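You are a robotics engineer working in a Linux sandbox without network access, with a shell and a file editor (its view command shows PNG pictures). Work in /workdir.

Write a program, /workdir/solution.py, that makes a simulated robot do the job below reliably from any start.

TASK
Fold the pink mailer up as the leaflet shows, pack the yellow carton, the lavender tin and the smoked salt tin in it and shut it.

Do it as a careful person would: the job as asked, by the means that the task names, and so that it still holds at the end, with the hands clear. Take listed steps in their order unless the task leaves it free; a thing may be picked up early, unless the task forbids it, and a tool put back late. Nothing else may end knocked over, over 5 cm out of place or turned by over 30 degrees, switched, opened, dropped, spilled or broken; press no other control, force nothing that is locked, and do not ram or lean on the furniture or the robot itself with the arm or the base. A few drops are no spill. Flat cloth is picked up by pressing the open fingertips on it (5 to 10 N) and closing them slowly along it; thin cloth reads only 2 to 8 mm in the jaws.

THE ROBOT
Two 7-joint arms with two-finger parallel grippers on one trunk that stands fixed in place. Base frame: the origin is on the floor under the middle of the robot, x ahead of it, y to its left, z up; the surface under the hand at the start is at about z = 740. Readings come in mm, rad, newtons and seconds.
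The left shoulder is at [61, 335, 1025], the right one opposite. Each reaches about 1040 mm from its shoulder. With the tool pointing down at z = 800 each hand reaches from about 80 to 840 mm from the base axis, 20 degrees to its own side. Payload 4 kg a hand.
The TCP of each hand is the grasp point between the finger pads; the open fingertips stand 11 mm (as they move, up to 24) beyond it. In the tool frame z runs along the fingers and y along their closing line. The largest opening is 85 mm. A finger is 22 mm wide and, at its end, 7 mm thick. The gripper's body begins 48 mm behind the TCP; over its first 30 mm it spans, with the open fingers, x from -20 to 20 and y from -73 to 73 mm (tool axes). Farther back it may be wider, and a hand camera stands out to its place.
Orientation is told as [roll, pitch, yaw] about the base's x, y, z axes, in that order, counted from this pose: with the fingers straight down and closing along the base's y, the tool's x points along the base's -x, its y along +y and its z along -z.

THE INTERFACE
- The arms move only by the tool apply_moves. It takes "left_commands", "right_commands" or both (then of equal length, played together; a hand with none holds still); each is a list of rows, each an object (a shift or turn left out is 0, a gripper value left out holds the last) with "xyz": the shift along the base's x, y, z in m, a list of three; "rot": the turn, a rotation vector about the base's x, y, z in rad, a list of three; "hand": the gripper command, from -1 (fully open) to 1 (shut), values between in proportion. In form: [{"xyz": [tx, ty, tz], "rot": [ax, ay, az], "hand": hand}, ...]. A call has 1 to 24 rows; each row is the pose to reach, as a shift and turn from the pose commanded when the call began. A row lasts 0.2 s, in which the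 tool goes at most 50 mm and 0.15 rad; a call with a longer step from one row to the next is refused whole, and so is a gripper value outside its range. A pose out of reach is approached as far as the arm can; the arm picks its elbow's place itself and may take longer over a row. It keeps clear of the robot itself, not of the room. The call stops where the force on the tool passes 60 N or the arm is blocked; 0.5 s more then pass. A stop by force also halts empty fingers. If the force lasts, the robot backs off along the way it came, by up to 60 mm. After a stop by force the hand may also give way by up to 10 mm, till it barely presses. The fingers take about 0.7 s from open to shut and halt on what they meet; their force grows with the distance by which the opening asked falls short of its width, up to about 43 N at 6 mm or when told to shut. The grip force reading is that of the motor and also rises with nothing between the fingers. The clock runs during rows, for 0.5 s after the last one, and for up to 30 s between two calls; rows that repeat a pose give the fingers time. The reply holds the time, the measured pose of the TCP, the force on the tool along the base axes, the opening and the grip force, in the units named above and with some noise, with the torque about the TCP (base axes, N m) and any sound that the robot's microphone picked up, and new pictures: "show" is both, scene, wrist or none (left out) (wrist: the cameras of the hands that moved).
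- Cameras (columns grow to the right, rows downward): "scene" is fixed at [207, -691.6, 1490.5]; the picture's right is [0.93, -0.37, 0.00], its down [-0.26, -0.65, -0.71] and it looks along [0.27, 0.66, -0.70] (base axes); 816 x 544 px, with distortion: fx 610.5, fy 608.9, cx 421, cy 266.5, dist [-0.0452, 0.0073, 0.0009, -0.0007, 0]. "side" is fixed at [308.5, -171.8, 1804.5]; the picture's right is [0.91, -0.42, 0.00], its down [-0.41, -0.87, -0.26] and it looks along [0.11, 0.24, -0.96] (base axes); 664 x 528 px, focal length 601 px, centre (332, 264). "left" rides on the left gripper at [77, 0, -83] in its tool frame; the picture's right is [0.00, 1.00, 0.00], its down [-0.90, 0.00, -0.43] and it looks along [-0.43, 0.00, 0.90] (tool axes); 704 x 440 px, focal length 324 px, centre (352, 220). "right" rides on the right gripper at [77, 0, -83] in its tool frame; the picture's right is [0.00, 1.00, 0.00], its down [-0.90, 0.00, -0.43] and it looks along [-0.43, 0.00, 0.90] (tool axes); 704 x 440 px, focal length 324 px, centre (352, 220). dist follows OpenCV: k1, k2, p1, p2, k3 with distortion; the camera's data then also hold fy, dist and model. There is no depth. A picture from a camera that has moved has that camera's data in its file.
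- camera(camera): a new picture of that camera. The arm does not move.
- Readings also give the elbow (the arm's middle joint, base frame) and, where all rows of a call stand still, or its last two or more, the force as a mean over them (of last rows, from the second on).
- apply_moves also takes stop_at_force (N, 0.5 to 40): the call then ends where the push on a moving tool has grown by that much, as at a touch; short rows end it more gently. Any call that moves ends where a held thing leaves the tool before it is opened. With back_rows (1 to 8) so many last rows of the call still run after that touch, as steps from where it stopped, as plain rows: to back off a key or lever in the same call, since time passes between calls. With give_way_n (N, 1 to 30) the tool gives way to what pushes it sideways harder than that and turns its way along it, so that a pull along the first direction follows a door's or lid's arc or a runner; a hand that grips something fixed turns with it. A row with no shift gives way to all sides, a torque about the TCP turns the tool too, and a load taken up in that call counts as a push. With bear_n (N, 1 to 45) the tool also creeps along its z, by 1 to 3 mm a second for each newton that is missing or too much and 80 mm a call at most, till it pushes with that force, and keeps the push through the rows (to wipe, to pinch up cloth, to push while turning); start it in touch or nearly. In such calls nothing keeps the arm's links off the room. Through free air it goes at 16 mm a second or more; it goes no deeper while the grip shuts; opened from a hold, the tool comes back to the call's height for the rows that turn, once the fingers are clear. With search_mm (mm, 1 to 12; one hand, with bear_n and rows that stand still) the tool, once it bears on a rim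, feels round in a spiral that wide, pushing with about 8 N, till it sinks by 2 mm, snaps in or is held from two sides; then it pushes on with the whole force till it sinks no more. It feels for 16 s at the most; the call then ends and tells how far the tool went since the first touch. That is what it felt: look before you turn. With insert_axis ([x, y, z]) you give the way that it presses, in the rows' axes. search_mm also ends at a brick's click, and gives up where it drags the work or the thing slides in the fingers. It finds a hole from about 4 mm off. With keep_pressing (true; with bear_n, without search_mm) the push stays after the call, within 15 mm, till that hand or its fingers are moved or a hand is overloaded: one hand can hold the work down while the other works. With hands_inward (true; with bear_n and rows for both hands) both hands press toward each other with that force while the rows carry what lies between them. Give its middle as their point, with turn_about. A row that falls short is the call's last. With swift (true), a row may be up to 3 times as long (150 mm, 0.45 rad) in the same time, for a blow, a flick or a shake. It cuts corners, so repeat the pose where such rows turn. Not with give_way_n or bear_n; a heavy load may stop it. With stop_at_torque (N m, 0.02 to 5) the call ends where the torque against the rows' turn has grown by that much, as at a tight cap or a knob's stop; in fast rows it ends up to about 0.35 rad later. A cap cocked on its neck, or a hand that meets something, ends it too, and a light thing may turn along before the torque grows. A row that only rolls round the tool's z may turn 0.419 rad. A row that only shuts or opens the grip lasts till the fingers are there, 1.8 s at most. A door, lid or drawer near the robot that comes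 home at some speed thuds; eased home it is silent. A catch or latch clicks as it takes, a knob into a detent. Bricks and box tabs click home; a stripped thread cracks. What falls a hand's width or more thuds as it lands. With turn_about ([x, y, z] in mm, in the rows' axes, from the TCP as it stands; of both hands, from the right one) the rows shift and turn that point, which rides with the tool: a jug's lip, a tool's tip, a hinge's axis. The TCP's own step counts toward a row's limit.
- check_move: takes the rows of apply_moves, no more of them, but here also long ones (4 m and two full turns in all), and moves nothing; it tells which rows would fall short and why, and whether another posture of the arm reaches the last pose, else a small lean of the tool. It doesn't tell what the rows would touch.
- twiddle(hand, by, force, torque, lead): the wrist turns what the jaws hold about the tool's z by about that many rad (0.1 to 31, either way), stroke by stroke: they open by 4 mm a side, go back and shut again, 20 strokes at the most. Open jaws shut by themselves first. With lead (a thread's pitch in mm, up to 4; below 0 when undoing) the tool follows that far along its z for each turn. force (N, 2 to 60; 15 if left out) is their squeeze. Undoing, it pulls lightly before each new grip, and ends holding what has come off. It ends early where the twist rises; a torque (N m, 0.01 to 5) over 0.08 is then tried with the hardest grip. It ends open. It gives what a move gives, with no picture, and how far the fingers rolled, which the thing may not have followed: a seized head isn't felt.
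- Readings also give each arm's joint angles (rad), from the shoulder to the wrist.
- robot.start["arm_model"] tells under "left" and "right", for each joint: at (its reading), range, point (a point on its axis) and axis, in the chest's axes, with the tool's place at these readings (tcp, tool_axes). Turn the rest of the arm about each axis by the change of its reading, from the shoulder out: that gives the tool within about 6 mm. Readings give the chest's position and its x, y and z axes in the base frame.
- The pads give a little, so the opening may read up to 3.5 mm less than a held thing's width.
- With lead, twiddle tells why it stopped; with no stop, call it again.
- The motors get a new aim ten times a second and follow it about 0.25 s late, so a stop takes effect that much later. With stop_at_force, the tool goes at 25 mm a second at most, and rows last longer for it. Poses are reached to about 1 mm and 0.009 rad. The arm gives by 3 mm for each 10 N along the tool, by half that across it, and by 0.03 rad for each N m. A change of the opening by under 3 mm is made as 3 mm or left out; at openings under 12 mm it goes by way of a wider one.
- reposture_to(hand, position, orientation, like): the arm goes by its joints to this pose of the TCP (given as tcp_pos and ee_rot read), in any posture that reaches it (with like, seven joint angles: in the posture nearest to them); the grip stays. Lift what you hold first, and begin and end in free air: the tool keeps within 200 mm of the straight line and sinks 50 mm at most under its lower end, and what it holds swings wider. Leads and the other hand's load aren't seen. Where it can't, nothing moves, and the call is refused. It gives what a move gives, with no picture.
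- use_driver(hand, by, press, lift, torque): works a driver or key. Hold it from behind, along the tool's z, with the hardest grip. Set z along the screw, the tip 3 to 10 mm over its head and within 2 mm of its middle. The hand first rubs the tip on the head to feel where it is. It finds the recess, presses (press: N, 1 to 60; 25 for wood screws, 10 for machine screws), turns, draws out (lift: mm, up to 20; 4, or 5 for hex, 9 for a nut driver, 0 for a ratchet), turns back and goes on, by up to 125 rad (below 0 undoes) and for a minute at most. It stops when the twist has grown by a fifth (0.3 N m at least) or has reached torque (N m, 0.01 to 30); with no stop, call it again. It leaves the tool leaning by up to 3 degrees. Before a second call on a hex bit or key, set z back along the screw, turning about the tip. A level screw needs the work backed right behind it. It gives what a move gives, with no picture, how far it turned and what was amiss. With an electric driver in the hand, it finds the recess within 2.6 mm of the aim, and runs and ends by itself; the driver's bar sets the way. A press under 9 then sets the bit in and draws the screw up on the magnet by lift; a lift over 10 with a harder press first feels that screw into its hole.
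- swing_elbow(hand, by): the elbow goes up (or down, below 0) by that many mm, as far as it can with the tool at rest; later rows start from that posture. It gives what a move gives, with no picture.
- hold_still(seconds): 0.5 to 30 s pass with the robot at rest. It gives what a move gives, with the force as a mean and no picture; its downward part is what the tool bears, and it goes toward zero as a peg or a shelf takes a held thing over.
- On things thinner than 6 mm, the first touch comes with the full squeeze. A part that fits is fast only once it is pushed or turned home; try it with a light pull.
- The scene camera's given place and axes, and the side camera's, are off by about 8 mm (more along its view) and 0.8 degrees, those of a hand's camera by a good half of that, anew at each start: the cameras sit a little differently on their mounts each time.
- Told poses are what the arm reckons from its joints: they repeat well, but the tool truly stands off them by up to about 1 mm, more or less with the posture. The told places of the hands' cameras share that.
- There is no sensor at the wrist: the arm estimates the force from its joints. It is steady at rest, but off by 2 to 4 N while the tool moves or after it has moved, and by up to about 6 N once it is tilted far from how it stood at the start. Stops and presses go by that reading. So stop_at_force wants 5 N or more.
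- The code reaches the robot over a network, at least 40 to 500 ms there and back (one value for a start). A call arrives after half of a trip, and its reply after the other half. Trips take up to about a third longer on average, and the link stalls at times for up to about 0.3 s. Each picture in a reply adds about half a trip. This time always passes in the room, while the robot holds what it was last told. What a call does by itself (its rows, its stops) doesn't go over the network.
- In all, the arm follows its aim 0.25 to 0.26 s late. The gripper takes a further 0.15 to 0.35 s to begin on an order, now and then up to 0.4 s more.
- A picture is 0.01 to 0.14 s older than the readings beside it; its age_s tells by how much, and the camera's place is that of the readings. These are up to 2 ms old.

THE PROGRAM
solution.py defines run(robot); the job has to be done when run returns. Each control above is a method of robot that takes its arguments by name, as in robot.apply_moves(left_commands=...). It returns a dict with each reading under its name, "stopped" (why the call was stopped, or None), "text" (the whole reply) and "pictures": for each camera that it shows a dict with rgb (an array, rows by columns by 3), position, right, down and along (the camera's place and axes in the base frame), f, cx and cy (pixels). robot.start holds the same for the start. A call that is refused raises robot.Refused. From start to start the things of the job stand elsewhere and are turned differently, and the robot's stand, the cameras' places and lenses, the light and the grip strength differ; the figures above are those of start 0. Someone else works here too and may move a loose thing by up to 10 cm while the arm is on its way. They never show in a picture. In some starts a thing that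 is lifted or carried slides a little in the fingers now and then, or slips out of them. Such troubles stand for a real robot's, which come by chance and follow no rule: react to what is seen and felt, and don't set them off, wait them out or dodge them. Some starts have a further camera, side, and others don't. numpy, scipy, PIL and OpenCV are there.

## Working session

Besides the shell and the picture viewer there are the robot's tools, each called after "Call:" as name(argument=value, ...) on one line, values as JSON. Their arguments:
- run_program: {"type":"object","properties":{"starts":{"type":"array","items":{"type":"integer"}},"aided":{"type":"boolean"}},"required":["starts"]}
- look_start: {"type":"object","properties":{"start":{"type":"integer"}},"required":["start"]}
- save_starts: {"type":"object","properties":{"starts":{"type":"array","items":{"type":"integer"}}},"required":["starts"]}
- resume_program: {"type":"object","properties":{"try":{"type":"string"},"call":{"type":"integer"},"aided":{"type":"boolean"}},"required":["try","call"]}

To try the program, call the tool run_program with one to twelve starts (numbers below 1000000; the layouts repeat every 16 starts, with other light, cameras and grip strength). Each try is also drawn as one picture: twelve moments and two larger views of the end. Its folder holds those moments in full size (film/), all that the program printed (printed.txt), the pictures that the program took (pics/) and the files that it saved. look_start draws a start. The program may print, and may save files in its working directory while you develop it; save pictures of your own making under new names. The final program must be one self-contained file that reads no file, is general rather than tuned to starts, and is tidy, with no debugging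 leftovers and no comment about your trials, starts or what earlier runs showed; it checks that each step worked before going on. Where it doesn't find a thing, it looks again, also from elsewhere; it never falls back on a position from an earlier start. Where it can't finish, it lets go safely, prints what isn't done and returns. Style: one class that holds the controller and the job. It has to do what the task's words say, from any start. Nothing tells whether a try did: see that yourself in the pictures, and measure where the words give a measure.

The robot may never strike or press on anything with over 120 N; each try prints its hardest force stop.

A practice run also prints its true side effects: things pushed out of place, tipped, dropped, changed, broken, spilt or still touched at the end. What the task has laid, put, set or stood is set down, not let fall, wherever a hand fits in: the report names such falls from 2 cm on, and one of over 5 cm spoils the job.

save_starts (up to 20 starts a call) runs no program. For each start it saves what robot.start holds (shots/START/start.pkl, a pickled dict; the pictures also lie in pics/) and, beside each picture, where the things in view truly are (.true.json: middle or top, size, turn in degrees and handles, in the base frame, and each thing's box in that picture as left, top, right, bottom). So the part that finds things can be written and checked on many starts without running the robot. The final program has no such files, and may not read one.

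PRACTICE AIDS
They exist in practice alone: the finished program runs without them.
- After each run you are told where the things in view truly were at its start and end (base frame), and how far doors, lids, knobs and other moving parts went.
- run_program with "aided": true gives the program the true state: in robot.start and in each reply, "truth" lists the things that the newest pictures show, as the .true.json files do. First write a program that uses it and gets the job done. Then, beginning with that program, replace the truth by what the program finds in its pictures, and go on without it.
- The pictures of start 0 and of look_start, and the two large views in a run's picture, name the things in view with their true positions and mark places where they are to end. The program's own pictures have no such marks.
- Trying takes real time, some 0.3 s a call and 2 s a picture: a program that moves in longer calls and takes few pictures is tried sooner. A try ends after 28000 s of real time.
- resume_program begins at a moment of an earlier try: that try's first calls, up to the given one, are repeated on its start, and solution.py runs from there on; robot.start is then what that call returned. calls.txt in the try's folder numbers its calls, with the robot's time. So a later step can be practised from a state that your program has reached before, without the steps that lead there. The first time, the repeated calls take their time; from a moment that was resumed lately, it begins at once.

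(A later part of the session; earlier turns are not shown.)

View /workdir/v/a.png

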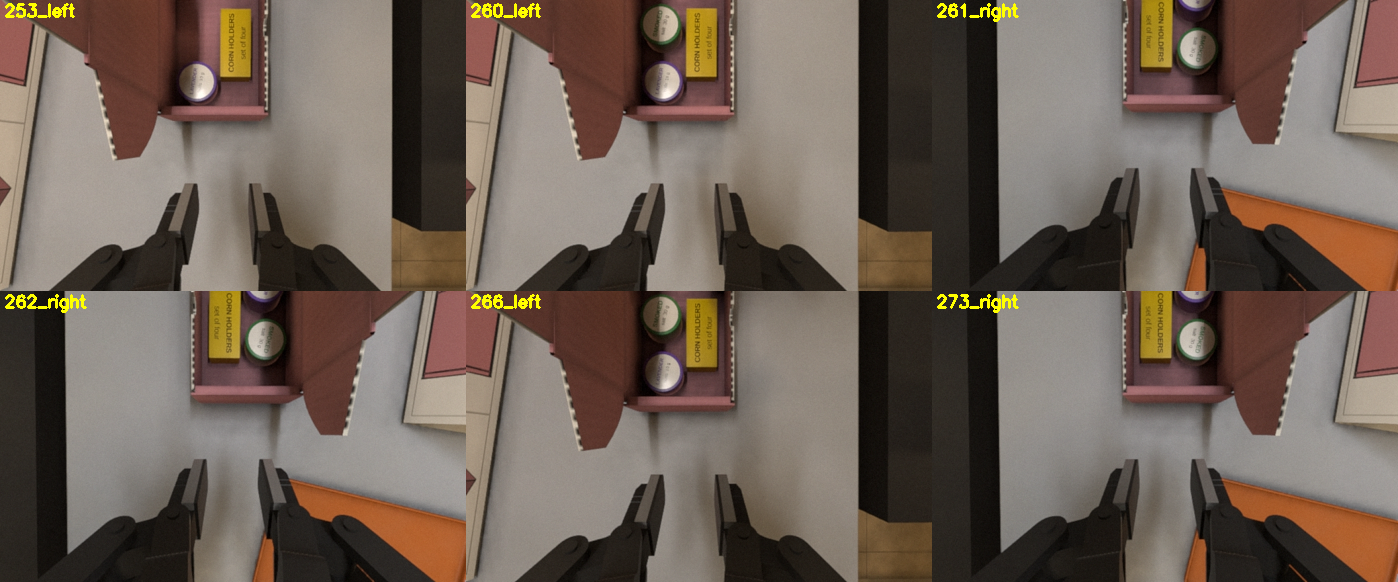

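```bash
cd /workdir && sed -n 330,720p solution.py
```

```text
        pixels = self.project(view, points, model)
        along = self.project(view, points + np.einsum('nij,nj->ni', frames[0][index], EDGE_POINTS[:, 4:]), model)
        along -= pixels
        position, axes = self.camera_pose(view, model)
        depth = (points - position) @ axes[2]
        size = np.array(view['pink'].shape[::-1])
        rows = np.flatnonzero((depth > 40) & (pixels > 5).all(1) & (pixels < size - 6).all(1))
        rows = rows[~view['hidden'][tuple(pixels[rows].round().astype(int).T[::-1])]]
        rows = rows[cast_rays(*self.rays(view, pixels[rows], model), frames)[0] > depth[rows] - 0.5]
        along = along[rows] / np.maximum(np.linalg.norm(along[rows], axis=1, keepdims=True), 1e-6)
        normals = along[:, ::-1] * (1, -1)
        ahead, behind = (cast_rays(*self.rays(view, pixels[rows] + s * normals, model), frames)[1] for s in (2, -2))
        step = ahead != behind
        rows, along, normals = rows[step], along[step], (normals * np.where(behind, 1, -1)[:, None])[step]
        if not len(rows):
            return rows, along, normals, np.zeros(0), np.zeros(0)
        offsets = np.arange(-radius - 3.0, radius + 4.0)
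        grid = pixels[rows, None] + offsets[:, None] * normals[:, None]
        profile = sum(cv2.remap(view['pink'], np.float32(grid + s * along[:, None]), None, cv2.INTER_LINEAR,
                                borderMode=cv2.BORDER_REPLICATE) for s in (-2, 0, 2)) / 3
        fall = (profile[:, :-4] + profile[:, 1:-3] - profile[:, 3:-1] - profile[:, 4:]) / 2
        peak = (fall * np.exp(-(offsets[2:-2] / radius) ** 2 / 2))[:, 1:-1].argmax(1) + 1
        left, strength, right = (fall[np.arange(len(rows)), peak + k] for k in (-1, 0, 1))
        shift = offsets[peak + 2] + np.clip((right - left) / np.maximum(4 * strength - 2 * (left + right), 1e-3), -1, 1)
        return rows, pixels[rows] + shift[:, None] * normals, normals, strength, shift

    def edge_support(self, views, model, radius=4):
        """Which panel each expected edge point belongs to, and how well it was found (0 to 1)."""
        found = [self.find_edges(view, model, radius) for view in views]
        rows, strength, shift = (np.concatenate([f[k] for f in found]) for k in (0, 3, 4))
        return EDGE_POINTS[rows, 0], np.clip(strength / 0.35, 0, 1) * np.exp(-(shift / radius) ** 2)

    def match_edges(self, views, model, spread, radii=(12, 8, 5, 3, 3)):
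        """Robust fit of the model to the edges; spread tells how far each free value may be off."""
        keys = list(spread)
        start = np.array([model[key] for key in keys])
        weight = 1 / np.array([spread[key] for key in keys], float)
        for radius in radii:
            found = [self.find_edges(view, model, radius) for view in views]

            def misfit(trial):
                rots, shifts = panel_frames(trial)
                errors = []
                for view, (rows, pixels, normals, _, _) in zip(views, found):
                    index = EDGE_POINTS[rows, 0].astype(int)
                    points = np.einsum('nij,nj->ni', rots[index], EDGE_POINTS[rows, 1:4]) + shifts[index]
                    errors.append(((self.project(view, points, trial) - pixels) * normals).sum(1))
                return np.concatenate(errors)

            error = misfit(model)
            slopes = np.column_stack([(misfit({**model, key: model[key] + 0.05}) - error) / 0.05 for key in keys])
            trust = np.clip((np.concatenate([f[3] for f in found]) - 0.15) / 0.3, 0, 1) / 4
            now = np.array([model[key] for key in keys])
            change = np.zeros(len(keys))
            for width in np.array([1, 0.6, 0.4, 0.3, 0.3]) * radius:
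                weighted = slopes.T * trust / (1 + ((error + slopes @ change) / width) ** 2) ** 2
                change = -np.linalg.solve(weighted @ slopes + np.diag(weight ** 2),
                                          weighted @ error + weight ** 2 * (now - start))
            model = {**model, **dict(zip(keys, now + change))}
        return model

    def scan_fold(self, views, model, name, low, high):
        """The angle of one fold, within a range, that suits the edges and the silhouette best."""
        def score(angle):
            trial = {**model, name: angle}
            return (self.edge_support(views, trial, 6)[1] - 0.45).sum() + self.overlap(views, trial) / 40
        swing = abs(panel_corners({**model, name: model[name] + 1}) - panel_corners(model)).max()
        step = min(6 / swing, 7)
        best = max(np.arange(low, high + step / 2, step), key=score)
        return {**model, name: max(best + np.array([-1, 0, 1]) * step / 3, key=score)}

    def colour_mask(self, view, name):
        """Where a thing's colour shows; the gaps that labels and glare leave in a convex thing are filled."""
        red, blue = THINGS[name][3:]
        mask = (red[0] < view['red']) & (view['red'] < red[1]) & (blue[0] < view['blue']) & (view['blue'] < blue[1])
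        mask = cv2.morphologyEx(np.uint8(mask), cv2.MORPH_CLOSE, np.ones((3, 3)))
        if 'carton' in name:
            # The edge of the green tin against the orange tray blurs into yellow.
            mask[cv2.dilate(self.colour_mask(view, 'smoked salt tin'), np.ones((7, 7))) > 0] = 0
        if name != 'blank':
            for contour in cv2.findContours(mask, cv2.RETR_EXTERNAL, cv2.CHAIN_APPROX_SIMPLE)[0]:
                cv2.fillConvexPoly(mask, cv2.convexHull(contour), 1)
        return mask

    def rough_place(self, views, name, near=None):
        """Place and yaw at which a thing's colour fills its outline best, seen from above, on the whole table
        or near a place; None if nowhere."""
        outlines, height, period = THINGS[name][:3]
        cell = 4.0
        low, high = ((60, -700), (1000, 760)) if near is None else (near[:2] - 220, near[:2] + 220)
        x, y = np.meshgrid(np.arange(low[0], high[0], cell), np.arange(low[1], high[1], cell))
        level = np.dstack([x, y, np.full_like(x, TABLE + min(height, 21))])
        votes, seen = 0, 1e-3
        for view in views:
            weight = self.sample(view, ~view['hidden'], level) * (3 if view['name'] in SIDES else 1)
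            votes = votes + weight * (2.5 * self.sample(view, self.colour_mask(view, name), level) - 0.5)
            seen = seen + weight
        votes = np.clip(votes / seen, -0.5, 1)
        half = int(max(np.linalg.norm(outline, axis=1).max() for outline in outlines) / cell) + 7
        best, best_score = None, 0.45
        for yaw in range(0, period, 5):
            inside = np.zeros((2 * half + 1, 2 * half + 1), np.float32)
            for outline in outlines:
                corners = outline @ turn(EZ, yaw)[:2, :2].T / cell + half
                cv2.fillConvexPoly(inside, np.int32(corners.round()), 1)
            around = cv2.dilate(inside, np.ones((11, 11))) - cv2.dilate(inside, np.ones((3, 3)))
            scores = cv2.filter2D(votes, -1, inside / inside.sum() - around / around.sum(),
                                  borderType=cv2.BORDER_CONSTANT)
            at = np.unravel_index(scores.argmax(), scores.shape)
            if scores[at] > best_score:
                best, best_score = np.array([x[at], y[at], wrap(yaw)]), scores[at]
        return best

    def trace_top(self, view, name, rough):
        """Exact place and yaw of an item from the rim of its top face, and the share of the rim that shows."""
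        top, mask = self.ground(rough) + THINGS[name][1], self.colour_mask(view, name)

        def rim(shape):
            """Points and normals of the rim; shape is the carton's yaw, or the radius of a tin or its label."""
            if 'tin' in name:
                return CIRCLE * shape, CIRCLE
            points = [((x, 18 * s), (0, s)) for x in range(-36, 37, 8) for s in (-1, 1)]
            points += [((40 * s, y), (s, 0)) for y in range(-14, 15, 4) for s in (-1, 1)]
            return (np.array(points) @ turn(EZ, shape)[:2, :2].T).transpose(1, 0, 2)

        place, shape = rough[:2], 21.5 if 'tin' in name else rough[2]
        for step, count, gap in ((2.0, 8, 2.0), (0.8, 3, 1.2), (0.25, 3, 1.0)):
            steps = np.arange(-count, count + 1) * step
            places = place + np.array([(x, y) for x in steps for y in steps])
            trials = []
            for trial in np.unique(np.clip(shape + steps / 2, 19, 23.5)) if 'tin' in name else shape + steps * 2:
                points, normals = rim(trial)
                inner, outer = (np.insert(places[:, None] + points + s * normals, 2, top, axis=2) for s in (-gap, gap))
                change = self.sample(view, view['smooth'], inner) - self.sample(view, view['smooth'], outer)
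                shown = self.sample(view, ~view['hidden'], outer) > 0.99
                contrast = np.sqrt(np.linalg.norm(change, axis=2)) * shown
                scores = (contrast * (1 + 2 * self.sample(view, mask, inner))).mean(1)
                k = scores.argmax()
                trials.append((scores[k], trial, places[k], (contrast[k] > 4).mean()))
            _, shape, place, clear = max(trials, key=lambda t: t[0])
        return np.array([*place, shape]), clear


    def ground(self, place):
        """Height of what an item stands on at this place: the mailer's floor, the tray or the table."""
        if self.in_mailer(place):
            return TABLE + BOARD
        return TABLE + (4 if self.tray_gap(place[:2]) < 0 else 0)

    def in_mailer(self, place):
        return bool((abs(self.to_mailer(place)) < (80, 52)).all())

    def to_mailer(self, place):
        return (np.asarray(place)[:2] - (self.model['x'], self.model['y'])) @ turn(EZ, self.model['yaw'])[:2, :2]

    def tray_gap(self, points):
        """Least distance of level points from the tray's rim, below 0 within it."""
        outside = abs((np.atleast_2d(points) - self.tray[:2]) @ turn(EZ, self.tray[2])[:2, :2]) - (75, 130)
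        return (np.linalg.norm(np.maximum(outside, 0), axis=1) + np.minimum(outside.max(1), 0)).min()

    def fit_mailer(self, views, model, folds):
        """The model fitted to the views, and how well it suits them (0 to 1); folds gives the ranges of the
        folds that may have changed a lot."""
        for rough in (True, False, False) if folds else (True,):
            for name in sorted(folds, key=FOLDS.index):
                model = self.scan_fold(views, model, name, *folds[name])
            if rough:
                model = self.match_silhouette(views, model, dict(x=6, y=6, yaw=2), 3)[0]
            model = self.match_edges(views, model, dict(x=20, y=20, yaw=8, **dict.fromkeys(sorted(self.loose), 5)))
        support = self.edge_support(views, model)[1]
        return model, support.sum() / max(len(support), 60)

    def look(self, *hands, folds=None):
        """Brings the model up to date with new pictures; False if they don't show the mailer as expected."""
        self.loose |= set(folds or ())
        views = [self.picture(hand) for hand in hands]
        model, support = self.fit_mailer(views, self.model, folds or {})
        if support < 0.7:
            wide = {name: (self.model[name] - 42, self.model[name] + 42) for name in self.loose}
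            model, support = max((model, support), self.fit_mailer(views, self.model, {**wide, **(folds or {})}),
                                 key=lambda fit: fit[1])
        if support < 0.45:
            return False
        self.model = model
        return True

    def confirm(self, hand, folds=None):
        """A last look by the hand that is about to work on the mailer, which has to lie where it was."""
        before = self.model
        if not self.look(hand, folds=folds) or np.linalg.norm(self.to_mailer((before['x'], before['y']))) > 12:
            raise RuntimeError('the mailer is not where it was')

    def inspect(self, folds=None):
        """Looks at the mailer with both hands; if it has gone, finds it from higher up and looks again."""
        for height in (0, 230, 280):
            if height:
                self.go(**{hand: self.lookout(hand, height) for hand in SIDES}, hold=1)
                views = [self.picture(hand) for hand in SIDES] + self.room_pictures()
                starts = [{**self.model, 'x': self.model['x'] + x, 'y': self.model['y'] + y}
                          for x in (-80, 0, 80) for y in (-80, 0, 80)]
                found = [self.match_silhouette(views, start, dict(x=24, y=24, yaw=12)) for start in starts]
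                self.model = max(found, key=lambda f: f[1])[0]
            self.go(**{hand: self.lookout(hand) for hand in SIDES}, hold=1)
            self.keep_posture()
            self.resync()
            if self.look(*SIDES, folds=folds):
                return
        raise RuntimeError('the mailer cannot be made out')

    # ---------------------------------------------------------------- motion

    def take(self, reply):
        self.reply = {**self.reply, **reply}
        self.clicks += sum(line.count('click') for line in reply['text'].splitlines() if line.startswith('heard'))

    def tool_pose(self, hand):
        """The measured TCP and tool axes in the base frame."""
        offset = [self.model[hand, k] for k in (6, 7, 8)]
        return (np.array(self.reply[hand + '_tcp_pos']) + offset,
                Rotation.from_euler('xyz', self.reply[hand + '_ee_rot']).as_matrix() @ TOOL_DOWN)

    def resync(self, hands=SIDES):
        for hand in hands:
            self.aim[hand] = (*self.tool_pose(hand), self.aim[hand][2])

    def gap(self, hand):
        return self.reply[hand + '_opening']

    def push(self, hand):
        return np.linalg.norm(self.reply[hand + '_contact_force'])

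    @staticmethod
    def in_base(tip, axes, opening=0.0):
        """A waypoint (TCP, tool axes, opening) from the middle of the fingertips, its height over the table."""
        return np.array(tip, float) + TABLE * EZ - axes[:, 2] * tip_length(opening), axes, opening

    def at(self, tip, axes, opening=0.0):
        """A waypoint from fingertips and tool axes in the mailer's frame."""
        yaw = turn(EZ, self.model['yaw'])
        return self.in_base(yaw @ tip + (self.model['x'], self.model['y'], 0), yaw @ axes, opening)

    def touch(self, point, direction, axes, opening=0.0):
        """The waypoint at which the fingertip corner that leads in a direction is at a point."""
        corners = np.array([(x, s * (opening / 2 + y), z) for x in (-11, 11) for s in (-1, 1)
                            for y, z in ((4, 0), (13, -8))]) @ axes.T
        lead = corners @ direction
        return self.at(point - corners[lead > lead.max() - 0.05].mean(0), axes, opening)

    def lookout(self, hand, height=150):
        """The waypoint from which a hand's camera looks straight down on its half of the mailer."""
        s, (x, y) = SIDES[hand], np.clip((self.model['x'], self.model['y']), (280, 60), (540, 380))
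        return self.in_base((x - 15, y - 150 * s, height), lean((0, -s), 25, (0, s)), 30)

    def round_lid(self, waypoint):
        """The right hand's way to a waypoint; it passes the standing lid and its flat wing well to the side."""
        ends = self.aim['right'], waypoint
        x, y = np.transpose([self.to_mailer(end[0]) for end in ends])
        if y[0] * y[1] > 0 and x.min() > 150:
            return [waypoint]
        shifts = np.outer(np.maximum(260 - x, 0), turn(EZ, self.model['yaw']) @ EX)
        return [(tcp + shift, axes, opening) for (tcp, axes, opening), shift in zip(ends, shifts)] + [waypoint]

    @staticmethod
    def stretch(hand, waypoint):
        """Distance of the wrist from the shoulder at a waypoint."""
        return np.linalg.norm(waypoint[0] - 310 * waypoint[1][:, 2] - SHOULDER[hand])

    def plan_rows(self, ways, step):
        """Rows along the hands' waypoints, leg by leg in step with each other, and the leg of each row."""
        rows, legs = {hand: [] for hand in ways}, []
        for leg in range(max(map(len, ways.values()))):
            ends, count = {}, 1
            for hand, way in ways.items():
                ends[hand] = [np.array([*tcp, *split_axes(axes, SIDES[hand]), opening]) for tcp, axes, opening
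                              in ((rows[hand] or [self.aim[hand]])[-1], way[min(leg, len(way) - 1)])]
                turns = Rotation.from_matrix([join_axes(p[3:6]) for p in np.linspace(*ends[hand], 9)])
                swing = 8 * (turns[1:] * turns[:-1].inv()).magnitude().max()
                count = max(count, np.linalg.norm(ends[hand][1][:3] - ends[hand][0][:3]) / step, swing / 0.145)
            count = int(np.ceil(count - 1e-6))
            legs += [leg] * count
            for hand in ways:
                rows[hand] += [(p[:3], join_axes(p[3:6]), p[6]) for p in np.linspace(*ends[hand], count + 1)[1:]]
        return rows, legs

    def go(self, step=45.0, hold=0, feel=None, **ways):
        """Moves the hands (left=, right=) through a waypoint or a list of them, at step mm a row at most,
        and rests there for hold rows.  With feel, meeting that force on the way is an error."""
        ways = {hand: way if isinstance(way, list) else [way] for hand, way in ways.items()}
        rows, legs = self.plan_rows(ways, step)
        legs += legs[-1:] * hold
        for first in range(0, len(legs), 24):
            chunk = {hand: (rows[hand] + rows[hand][-1:] * hold)[first:first + 24] for hand in ways}
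            options = dict(stop_at_force=feel) if feel else {}
            self.take(self.robot.apply_moves(**options, **{hand + '_commands': [
                dict(xyz=((tcp - self.aim[hand][0]) / 1000).tolist(), hand=1 - round(float(opening), 1) / 42.5,
                     rot=Rotation.from_matrix(axes @ self.aim[hand][1].T).as_rotvec().tolist())
                for tcp, axes, opening in chunk[hand]] for hand in ways}))
            stopped = self.reply['stopped']
            row = re.search(r'row (\d+)', stopped or '')
            done = min(int(row.group(1)), len(legs) - first) if row else 0
            self.aim.update({hand: chunk[hand][done - 1] for hand in ways})
            rest = {hand: ways.get(hand, [self.aim[hand]]) for hand in SIDES}
            if stopped:
                self.resync()
                if self.load or 'left the tool' not in stopped:
                    raise RuntimeError(stopped)
                # Such a stop also comes when fingers leave the card they press on; it takes both hands' push.
                leg = legs[max(first + done - 2, 0)]
                return self.go(step, hold, feel, **{hand: way[min(leg, len(way) - 1):] for hand, way in rest.items()})
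            short = [hand for hand in ways if hand + ' hand out of reach' in self.reply['text'] and self.push(hand) < 8
                     and np.linalg.norm(self.tool_pose(hand)[0] - self.aim[hand][0]) > 2.5]
            self.resync(short)
            if short and first + 24 < len(legs):
                leg = legs[first + 24]
                return self.go(step, hold, feel, **{hand: way[min(leg, len(way) - 1):] for hand, way in ways.items()})

    def wait(self, seconds):
        self.take(self.robot.hold_still(seconds=seconds))

    def press(self, hand, waypoint, least=8.0):
        """Presses on the card with a holding hand and checks that it bears."""
        self.go(step=11, hold=1, **{hand: waypoint})
        if self.push(hand) < least:
            raise RuntimeError('the %s hand does not hold the mailer down' % hand)

    def bear_down(self, hand, way):
        """Presses on through waypoints, giving the creases time to yield wherever the push grows high."""
        for waypoint in way:
            for _ in range(4):
                if self.push(hand) > 42:
                    self.wait(2)
            self.go(hold=1, **{hand: waypoint})

    def withdraw(self):
        """Puts a held item back, lets go, backs out along the fingers and lifts both hands over the mailer's sides."""
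        self.resync()
        if self.load:
            (name, source), self.load = self.load, None
            tcp, axes, opening = self.aim['right']
            high = max(tcp[2], TABLE + 110)
            if self.gap('right') < opening + 3:
                self.items[name] = np.array([*tcp[:2], 0])
            else:
                with suppress(RuntimeError):
                    self.go(right=(np.array([*tcp[:2], high]), axes, opening), step=30)
                    self.go(right=self.round_lid((np.array([*source[0][:2], high]), *source[1:])), step=30)
                    self.go(right=(source[0] + 15 * EZ, *source[1:]), step=30)
                    self.go(right=source, step=6, hold=1)
        for hand in SIDES:
            for backing in (70, 0):
                self.resync()
                tcp, axes, opening = self.aim[hand]
                opening = min(max(opening, self.gap(hand)) + 16, 85)
                back = tcp - backing * axes[:, 2]
                high = np.array([*back[:2], max(back[2], TABLE + 260)])
                with suppress(RuntimeError):
                    self.go(step=30, **{hand: [(point, axes, opening) for point in (tcp, tcp, tcp, back, high)]})
                    break
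        with suppress(RuntimeError):
            self.go(**{hand: self.lookout(hand, 250) for hand in SIDES})


    # ---------------------------------------------------------------- finding the things and room to work

    def find_blank(self, views):
        for _ in range(2):
            place = self.rough_place(views, 'blank')
            if place is not None:
                self.model.update(zip(POSE, place))
                self.model['yaw'] = wrap(self.model['yaw'] + 90) - 90
                return True
            views = [self.picture(hand) for hand in SIDES] + self.room_pictures()
        return False

    def take_posture(self, waypoints):
        """Brings both arms to their waypoints with the elbows outward, nearer to the shoulder if need be."""
        waiting = dict(waypoints)
        for nearer in (0.0, 0.0, 0.12, 0.25):
            for hand, (tcp, axes, opening) in list(waiting.items()):
                position = tcp + nearer * (np.array([250, SHOULDER[hand][1], tcp[2]]) - tcp)
                try:
                    self.take(self.robot.reposture_to(
                        hand=hand, position=position.tolist(), like=[-0.4, 0.5, -1.0, 1.45, 0.45, 1.4, 2.5],
                        orientation=Rotation.from_matrix(axes @ TOOL_DOWN).as_euler('xyz').tolist()))
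                except self.robot.Refused:
                    continue
                self.resync()
                del waiting[hand]
        if waiting:
            raise RuntimeError('an arm cannot take its working posture')
```

```bash
cd /workdir && sed -n 720,1080p solution.py
```

```text
    def keep_posture(self):
        """Sets an arm right, high over the table, whose wrist has flipped or whose elbow has swung inward."""
        for hand, s in SIDES.items():
            angles = self.reply[hand + '_joint angles']
            if angles[2] > 0.2 or angles[5] < 0:
                high = self.in_base((400, self.model['y'] - 280 * s, 330), TOOL_DOWN, 30)
                self.go(**{hand: [self.lookout(hand, 250), high]})
                self.take_posture({hand: high})
                self.go(hold=1, **{hand: [self.lookout(hand, 250), self.lookout(hand)]})

    def survey(self):
        """Finds the blank, the tray and the items, and measures how the hand cameras sit on their mounts."""
        room = [self.make_view(name, picture) for name, picture in self.reply.get('pictures', {}).items()]
        seen = self.find_blank(room)
        for x, y in ((450, 200), (450, -100), (550, 50)):
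            if seen:
                x, y = (self.model['x'], self.model['y']) + 78 * polar(self.model['yaw'] + 90)
            over = {hand: self.in_base((x - 40, y - 150 * s, 225), TOOL_DOWN, 30) for hand, s in SIDES.items()}
            self.take_posture(over)
            views = []
            for ways in (over,
                         {hand: self.in_base((x + 20, y - 130 * s, 170), upright((1, 0)), 30)
                          for hand, s in SIDES.items()},
                         {hand: self.in_base((x - 40, y - 170 * s, 130), lean((0, -s), 25, (0, s)), 30)
                          for hand, s in SIDES.items()}):
                self.go(hold=1, **ways)
                views += [self.picture(hand) for hand in SIDES]
            seen = self.find_blank(views)
            if not seen:
                continue
            model = self.match_silhouette(views, self.model, dict(x=6, y=6, yaw=2))[0]
            model = self.match_edges(views, model, {'x': 30, 'y': 30, 'yaw': 10, **MOUNT}, (20, 16, 12, 9, 6, 4, 3, 3))
            if min(self.edge_support([view], model)[1].mean() for view in views) < 0.55:
                continue
            self.model = model
            self.resync()
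            self.span = panel_corners(model)[..., 0].min(), panel_corners(model)[..., 0].max()
            self.find_tray(room + views)
            return
        raise RuntimeError('the flat mailer was not found')

    def find_tray(self, views):
        for y in (None, -150, -350):
            if y:
                self.go(right=self.in_base((480, y, 260), TOOL_DOWN, 30), hold=1)
                views = [self.picture('right')] + self.room_pictures()
            self.tray = self.rough_place(views, 'tray')
            if self.tray is not None:
                for name in ITEMS:
                    place = self.rough_place(views, name, self.tray)
                    self.items[name] = self.tray if place is None else place
                return
        raise RuntimeError('the tray was not found')

    def work_place(self, before, behind, beside):
        """A pose for the mailer, square to the robot, with this much free table before and behind the middle
        of its floor and beside it toward the tray."""
        x = min(max(425, self.span[0] + before), self.span[1] - behind)
        y = 230
        flap = np.array([(u, -v) for u in (-60, 0, 60) for v in np.linspace(0, beside - 15, 12)])
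        walls = np.array([(u, -140) for u in range(-120, 230, 20)])
        while self.tray_gap(np.vstack([flap, walls]) + (x, y)) < 15:
            y += 3
        return dict(x=x, y=y, yaw=-90.0)

    def slide_to(self, goal, grip, **other):
        """Slides the mailer to a pose, round the tray; grip names the hand and gives its waypoint."""
        start, way = self.model, []
        for part in np.linspace(0, 1, 7)[1:]:
            self.model = {**start, **{key: start[key] + part * (goal[key] - start[key]) for key in POSE}}
            if part < 1:
                self.model['x'] -= max(panel_corners(self.model)[..., 0].max() - self.span[1], 0)
                while self.tray_gap(panel_corners(self.model)[..., :2].reshape(-1, 2)) < 25:
                    self.model['y'] += 5
            way.append(grip[1]())
        self.go(step=30, hold=1, **{grip[0]: way}, **{hand: [make()] for hand, make in other.items()})

    # ---------------------------------------------------------------- ways of holding the mailer

    def pinch(self, hand, opening=0.0, y=-54.0, z=27.0):
        """The waypoint with the fingers on both faces of the front wall."""
        s = SIDES[hand]
        return self.at((s * (32 + (z - 27) * 0.4), y, z), lean((s, 0), 22, (-s, 0)), opening)

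    def pinch_front(self, hand):
        y = -54 - 33 * polar(self.model['front'])[0]
        self.go(**{hand: [self.pinch(hand, 50, y - 4, 125), self.pinch(hand, 50, y, 80)]})
        self.go(step=30, hold=3, **{hand: [self.pinch(hand, 50, y), self.pinch(hand)]})
        if not 1 < self.gap(hand) < 6:
            raise RuntimeError('the front wall is not in the fingers')
        self.model['front'] = 90.0

    def free_front(self, hand, rest):
        """Opens the pinch, following the front wall as it springs back to about its rest angle."""
        y = -54 - 27 * polar(rest)[0]
        self.go(step=6, **{hand: [self.pinch(hand, 30, (y - 54) / 2)] + [self.pinch(hand, 50, y)] * 2})
        self.go(**{hand: self.pinch(hand, 50, y, 110)})
        self.model['front'] = rest

    def side_grip(self, hand, opening=0.0, z=25.0, y=-13.0, x=84.5):
        """The waypoint with the fingers astride a double side wall."""
        return self.at((SIDES[hand] * x, y, z), lean((0, -1), 6, (0, -1)), opening)

    def grip_side(self, hand, y=-13.0):
        self.go(**{hand: [self.side_grip(hand, 30, 105, y - 12), self.side_grip(hand, 30, 26, y)]})
        self.go(hold=3, **{hand: self.side_grip(hand, 0, 26, y)})
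        if not 6 < self.gap(hand) < 13:
            raise RuntimeError('the %s wall is not in the fingers' % hand)

    def free_side(self, hand, y=-13.0):
        self.go(**{hand: [self.side_grip(hand, 30, 26, y)] * 3 + [self.side_grip(hand, 30, 105, y - 12)]})

    def slide_back(self):
        """Brings the folded mailer, while its lid stands open, back to its work place if it has been shifted."""
        goal = self.work_place(75, 150, 150)
        astray = max(abs(self.model[key] - goal[key]) / limit for key, limit in zip(POSE, (30, 30, 10)))
        if astray > 1 and len(self.locked) == 2 and self.lid_angle() < 20:
            self.grip_side('left', -25)
            self.slide_to(goal, ('left', lambda: self.side_grip('left', 0, 26, -25)),
                          right=lambda: self.lookout('right', 250))
            self.free_side('left', -25)
            self.inspect()

    def on_flap(self, hand, z):
        """The waypoint with the open fingertips over the flat side flap."""
        s = SIDES[hand]
        return self.touch((s * (190 + max(z, 0) / 12), 0, z), -EZ, lean((s, 0), 30, (-s, 0)), 66)

    def hold_flap(self, hand):
        self.go(**{hand: self.on_flap(hand, 25)})
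        self.press(hand, self.on_flap(hand, -13))

    def on_floor(self, hand, z):
        """The waypoint with the open fingertips over the mailer's floor, in front of the standing lid."""
        y = np.interp(z, (25, 70, 110), (-10, -30, -50))
        return self.touch((17 * SIDES[hand], y, z), -EZ, lean((0, -1), 16, (0, -1)), 56)

    def on_rim(self, z):
        """The waypoint with the left hand's open fingertips over the top of the left wall."""
        return self.at((np.interp(z, (70, 100, 205), (-93, -105, -135)), 0, z), lean((-1, 0), 22, (-1, 0)), 56)

    def hold_rim(self):
        self.go(left=[self.at((-200, -25, 150), lean((-1, 0), 22, (0, 1)), 56),
                      self.at((-190, 0, 130), lean((-1, 0), 22, (-1, 0)), 56), self.on_rim(100), self.on_rim(70)])
        self.press('left', self.on_rim(53))

    def free_rim(self):
        self.go(left=[self.on_rim(70), self.on_rim(100), self.at((-190, 0, 130), lean((-1, 0), 22, (-1, 0)), 30),
                      self.at((-200, -25, 150), lean((-1, 0), 22, (0, 1)), 30)])

    # ---------------------------------------------------------------- front and back wall

    def raise_front(self):
        """One hand holds the floor down; a finger of the other lifts the front wall by its edge and
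        pushes it over."""
        pusher = 'right' if self.model['yaw'] > -115 else 'left'
        holder, s = OTHER[pusher], SIDES[pusher]
        holding = turn(EZ, -self.model['yaw']) @ lean((0, s), 30, (-1, 0))

        def hold(y, z):
            return self.touch((-5 * s, y, z), -EZ, holding)

        def finger(out, z):
            return self.touch((30 * s, -65 - out, z), -EZ, lean((s, 0), 12, (0, 1)))

        self.go(**{holder: [self.aim[holder], hold(33, 40)], pusher: [finger(68, 130), finger(68, 110)]})
        self.press(holder, hold(33, BOARD - 12))
        low = BOARD - 12 * np.clip(37 / self.push(holder), 1, 1.7)
        self.confirm(pusher)
        self.go(step=30, **{pusher: finger(68, 11)})
        self.go(step=6, **{holder: hold(31, low), pusher: finger(68, -1)})
        # The edge is pushed hard enough to rise by friction; the holder pulls against that, or the blank would slide.
        self.go(step=6, hold=1, **{holder: [hold(29, low), hold(23, low)], pusher: [finger(61, -1), finger(53, -1)]})
        push = -polar(self.model['yaw'] + 90) @ self.reply[pusher + '_contact_force'][:2]
        depth = 8 + np.clip(0.6 * (18 - push), -2, 7)
        # The fingertip rides on the edge all the way over; the holder eases off as the wall comes up.
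        angles = 0, *range(0, 50, 5), *range(50, 136, 10), 135
        easing = [hold(np.interp(a, (45, 80), (31 - depth, 31)), np.interp(a, (70, 100), (low, 0.6 * low)))
                  for a in angles]
        riding = [finger(*((61 - depth, 55) * polar(a) - (0, 1))) for a in angles]
        self.go(step=10, hold=1, **{holder: easing, pusher: riding})
        self.go(step=14, **{pusher: finger(-25, 75)})
        self.go(**{pusher: finger(20, 130), holder: [hold(33, 30), hold(33, 110)]})
        self.model['front'] = 75.0

    def lid_edge(self, back):
        """The waypoint with the left finger behind the far edge of the lid, at this angle of the back wall."""
        y, z = 218 * polar(back)
        return self.at((-20, y + 68, z - 23.5), upright((1, 0)))

    def raise_back(self):
        """The right hand takes the front wall, slides the blank to a free place and tips the floor up against
        the back wall, which the left holds down.  The left then gets under the lid and lifts it."""
        self.pinch_front('right')
        self.slide_to(self.work_place(60, 302, 230), ('right', lambda: self.pinch('right')),
                      left=lambda: self.lookout('left'))
        self.confirm('left')

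        def hold(z):
            return self.touch((-45, 95, z), -EZ, lean((-1, 0.35), 31, (0, 1)))

        def tipped(angle):
            y, z = 108 * polar(angle)
            return self.at((32, 54 - y, z + 27), lean((1, 0), 22, (-1, 0)))

        behind = self.at((-20, 290, 150), upright((1, 0)))
        if self.model['back'] < 12:
            self.go(left=[self.at((-110, 95, 110), lean((-1, 0.35), 31, (0, 1))), hold(40)])
            self.press('left', hold(-14))
            self.go(right=[tipped(a) for a in range(7, 78, 7)], hold=2)
            self.go(right=[tipped(a) for a in (70, 60, 50, 42)])
            aside = self.at((-200, 130, 145), lean((-1, 0.35), 31, (0, 1)))
            self.go(left=[self.at((-60, 100, 45), lean((-1, 0.35), 31, (0, 1))), aside], step=40)
            self.go(right=[tipped(a) for a in (35, 25, 15, 8, 3, 0)],
                    left=[aside, aside, self.at((-120, 230, 190), lean((-1, 0), 10, (1, 1))), behind])
        else:
            self.go(left=[self.at((-120, 230, 190), lean((-1, 0), 10, (1, 0))), behind])
        self.go(left=[self.lid_edge(a) for a in (*range(22, 100, 7), 104)], hold=3)
        self.go(left=[self.lid_edge(a) for a in range(95, 54, -10)] + [self.at((-20, 210, 230), upright((1, 0)))])
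        self.model['back'] = 38.0
        self.slide_to(self.work_place(75, 190, 268), ('right', lambda: self.pinch('right')),
                      left=lambda: self.lookout('left', 200))
        self.free_front('right', 52.0)

    def on_wall(self, end, x, angle, radius, axes):
        """The waypoint with a fingertip on the outside of the back (end 1) or front (end -1) wall."""
        along, inward = polar(angle) * (end, 1), polar(angle + 90) * (end, 1)
        return self.touch((x, *((54 * end, 1.5) + radius * along - 1.5 * inward)), (0, *inward), axes)

    def set_back(self):
        """Folds the back wall right over and holds it there, so that it springs back to upright."""
        axes = lean((0, 1), 8, (1, 0))
        rest = self.model['back']
        self.hold_flap('right')
        self.confirm('left')
        y, z = 220 * polar(rest - 4)
        start = [self.at((-190, 70 + y / 2, 200), lean((-1, 0), 10, (1, 0))),
                 self.at((-20, y + 72, max(z + 60, 190)), upright((1, 0)))]
        face = (108, 195), (116, 195), (124, 195), (130, 195), (133, 150), (135, 100), (137, 56)
        self.go(left=start + [self.lid_edge(a) for a in np.linspace(min(rest - 4, 90), 98, 9)]
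                + [self.on_wall(1, -10, *f, axes) for f in face])
        self.go(left=self.at((-10, 8, 30), axes))
        self.bear_down('left', [self.at((-10, y, z), axes) for y, z in ((3, 19), (2, 14), (1, 9.5), (2, 5), (4, 1))])
        self.wait(10)
        face = (160, 47), (150, 50), (137, 54), (135, 100), (133, 150), (130, 195), (122, 195), (114, 195), (106, 195)
        self.go(left=[self.on_wall(1, -10, *f, axes) for f in face] + [self.lid_edge(a) for a in range(100, 74, -5)]
                + [self.at((-200, 135, 180), lean((-1, 0), 20, (1, 0)))])
        self.go(right=self.on_flap('right', 60))
        self.model['back'] = 95.0

    def set_front(self):
        """Folds the front wall right over and holds it there, so that it springs back to upright."""
        axes = lean((0, -1), 8, (-1, 0))
        self.hold_flap('left')
        self.confirm('right')
        way = [self.at(p, axes) for p in ((150, -125, 110), (25, -125, 90), (25, -122, 28), (25, -90, 34))]
        self.go(right=way + [self.on_wall(-1, 25, *f, axes) for f in ((100, 48), (120, 52), (135, 52))], step=30)
        self.go(right=[self.on_wall(-1, 25, *f, axes) for f in ((148, 51), (160, 47), (172, 46))], hold=1)
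        self.wait(10)
        face = (160, 47), (150, 50), (135, 52), (120, 52), (100, 50), (90, 48), (80, 48), (70, 48)
        self.go(right=[self.on_wall(-1, 25, *f, axes) for f in face], step=10)
        self.go(right=self.at((40, -95, 110), axes), left=self.on_flap('left', 60))
        self.model['front'] = 92.0

    # ---------------------------------------------------------------- ears and side walls

    def fold_ears(self, hand):
        """The other hand holds the floor; a finger swings each ear of this side well past square."""
        s, holder = SIDES[hand], OTHER[hand]
        self.go(**{holder: [self.on_floor(holder, z) for z in (110, 70, 25)]})
        self.press(holder, self.on_floor(holder, -9))
        self.confirm(hand)
        square = lean((s, 0), 50, (0, -1))
        self.go(**{hand: self.at((s * 175, -60, 100), square)})
        for end, name in ((-1, hand + ' front ear'), (1, hand + ' back ear')):
            def finger(angle, radius=33.0, z=13.0):
                x, y = radius * polar(angle)
                axes = lean((s, end * np.interp(angle, (-30, 60), (0, -0.25))), 50, (0, -1))
                return self.at((s * (84.5 + x), end * (56 - y), z), axes)

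            if self.model[name] >= EAR_FOLDED:
                continue
            way = [self.at((s * 170, -120, 60), square)] if end < 0 else [self.at((s * 165, 0, 25), square)]
            way += [self.at((s * 160, end * 118, 16), square), finger(-76, 60)]
            way += [finger(a, np.interp(a, (-60, -15), (44, 33))) for a in range(-60, 136, 15)]
            self.go(hold=5, **{hand: way})
            way = [finger(a) for a in (115, 95, 75, 55)] + [finger(45, 55, 20), self.at((s * 160, 0, 25), square)]
            self.go(**{hand: way})
            self.model[name] = 86.0
        self.go(**{hand: self.at((s * 185, -15, 100), lean((s, 0), 40, (0, -1))),
                   holder: [self.on_floor(holder, z) for z in (25, 70, 110)]})

    def lift_flap(self, hand, pivot, tilt):
        """The holding hand tilts the mailer about a line pivot mm to its side, a finger gets under the raised
        side flap and creases it by standing it up once."""
        s, holder = SIDES[hand], OTHER[hand]
        axes = lean((s, 0), 55, (-s, 0))
        level = self.aim[holder]
        yaw = turn(EZ, self.model['yaw'])
        line, roll = yaw @ (-s * pivot, 0, 0) + (self.model['x'], self.model['y'], TABLE), turn(yaw @ EY, -s * tilt)
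        tilted = line + roll @ (level[0] - line), roll @ level[1], 0.0
        self.go(hold=1, **{hand: [self.at((s * 245, -10, 70), axes), self.at((s * 240, -10, 14), axes)],
                           holder: [level, tilted]})
        self.go(**{hand: self.at((s * 192, -10, 13), axes)})
        self.go(step=12, **{holder: level})

        def finger(angle, push):
            return self.at(side_point(s, angle, 7, 6, 34) + (-s * push, -12, 0) - 11 * axes[:, 0], axes)

        way = [finger(a, a / 30) for a in (*range(14, 92, 11), 91, 91)] + [finger(a, -2) for a in (78, 64, 50, 36, 24)]
        way += [self.at((s * 235, -12, 50), axes), self.at((s * 215, -12, 120), lean((s, 0), 35, (-s, 0)), 30)]
        self.go(hold=1, **{hand: way})

    def roll_flap(self, hand):
        """Stands the outer wall up with one open finger and rolls the inner wall over the ears, till the
        fingers squeeze the two walls together."""
        s = SIDES[hand]

        def finger(point, tilt, opening=55.0, offset=6.0):
            axes = turn(EX, 6) @ lean((s, 0), tilt, (0, -1))
            inward = axes[:, 1] * -np.sign(axes[0, 1]) * s
            return self.at(point - inward * (opening / 2 + offset) + (0, -13, 0), axes, opening)

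        def squeeze(kink, along, tilt):
            top = min(0.72 * kink, 92)
            point = side_point(s, 90, top, kink - top, along)
            return finger(point, tilt, (91 - s * point[0]) / polar(tilt)[0], 0)

        kink = np.clip(self.model[hand + ' top'] + self.model[hand + ' inner'], 20, 80)
        start = side_point(s, 24, kink / 2, kink / 2, 44)
        self.go(**{hand: [finger(start + (s * 50, 0, 35), 30), finger(start + (s * 30, 0, -12), 30)]})
        self.go(**{hand: [finger(side_point(s, a, kink / 2, kink / 2, 44), 35) for a in range(24, 91, 6)]})
        self.go(**{hand: [finger(side_point(s, 90, k / 2, k / 2, 44), 39.4 - k / 5)
                          for k in range(30, 91, 10) if k > kink]})
        self.go(hold=1, **{hand: [squeeze(100, 42, 17), squeeze(110, 42, 13), squeeze(120, 42, 9)] + [
            squeeze(k, 24 + k * 0.15, max(0, 56 - k * 0.4)) for k in range(126, 157, 6)]})
        self.go(hold=4, **{hand: [self.side_grip(hand, opening, z, x=min(85, 90.5 - opening / 2))
                                  for opening, z in ((26, 20), (22, 21), (18, 23), (14, 25), (0, 26))]})

    def lock_side(self, hand):
        """The inner finger holds the tabs over their slots and strokes them in; then the shut fingers press
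        on the top of the double wall."""
        self.go(hold=3, **{hand: [self.side_grip(hand, 0, 24, x=90)] * 2 + [self.side_grip(hand, 13, 22, x=90)]})
        self.go(step=2, hold=1, **{hand: self.side_grip(hand, 13, 13, x=90)})
        if not self.clicks:
            self.go(step=2, hold=1, **{hand: [self.side_grip(hand, 13, z, x=96) for z in (13, 6)]})
        self.go(**{hand: [self.side_grip(hand, opening, z, x=85)
                          for opening, z in ((13, 13), (24, 13), (24, 15), (24, 74))]})
        self.go(hold=3, **{hand: self.side_grip(hand, 0, 74, x=83)})
        for z in (57, 53, 49, 45):
            self.go(step=8, hold=2, **{hand: self.side_grip(hand, 0, z, x=82.5)})
            if self.push(hand) > 30:
                break
        self.go(**{hand: [self.side_grip(hand, 0, 74, x=83), self.side_grip(hand, 30, 105, -25, 100)]})

    def fold_side(self, hand):
        """Raises an outer side wall and rolls its inner wall in.  The other hand holds the front wall or,
        once that is done, its own side wall."""
        holder, names = OTHER[hand], [hand + part for part in (' outer', ' top', ' inner')]
        if holder in self.locked:
```

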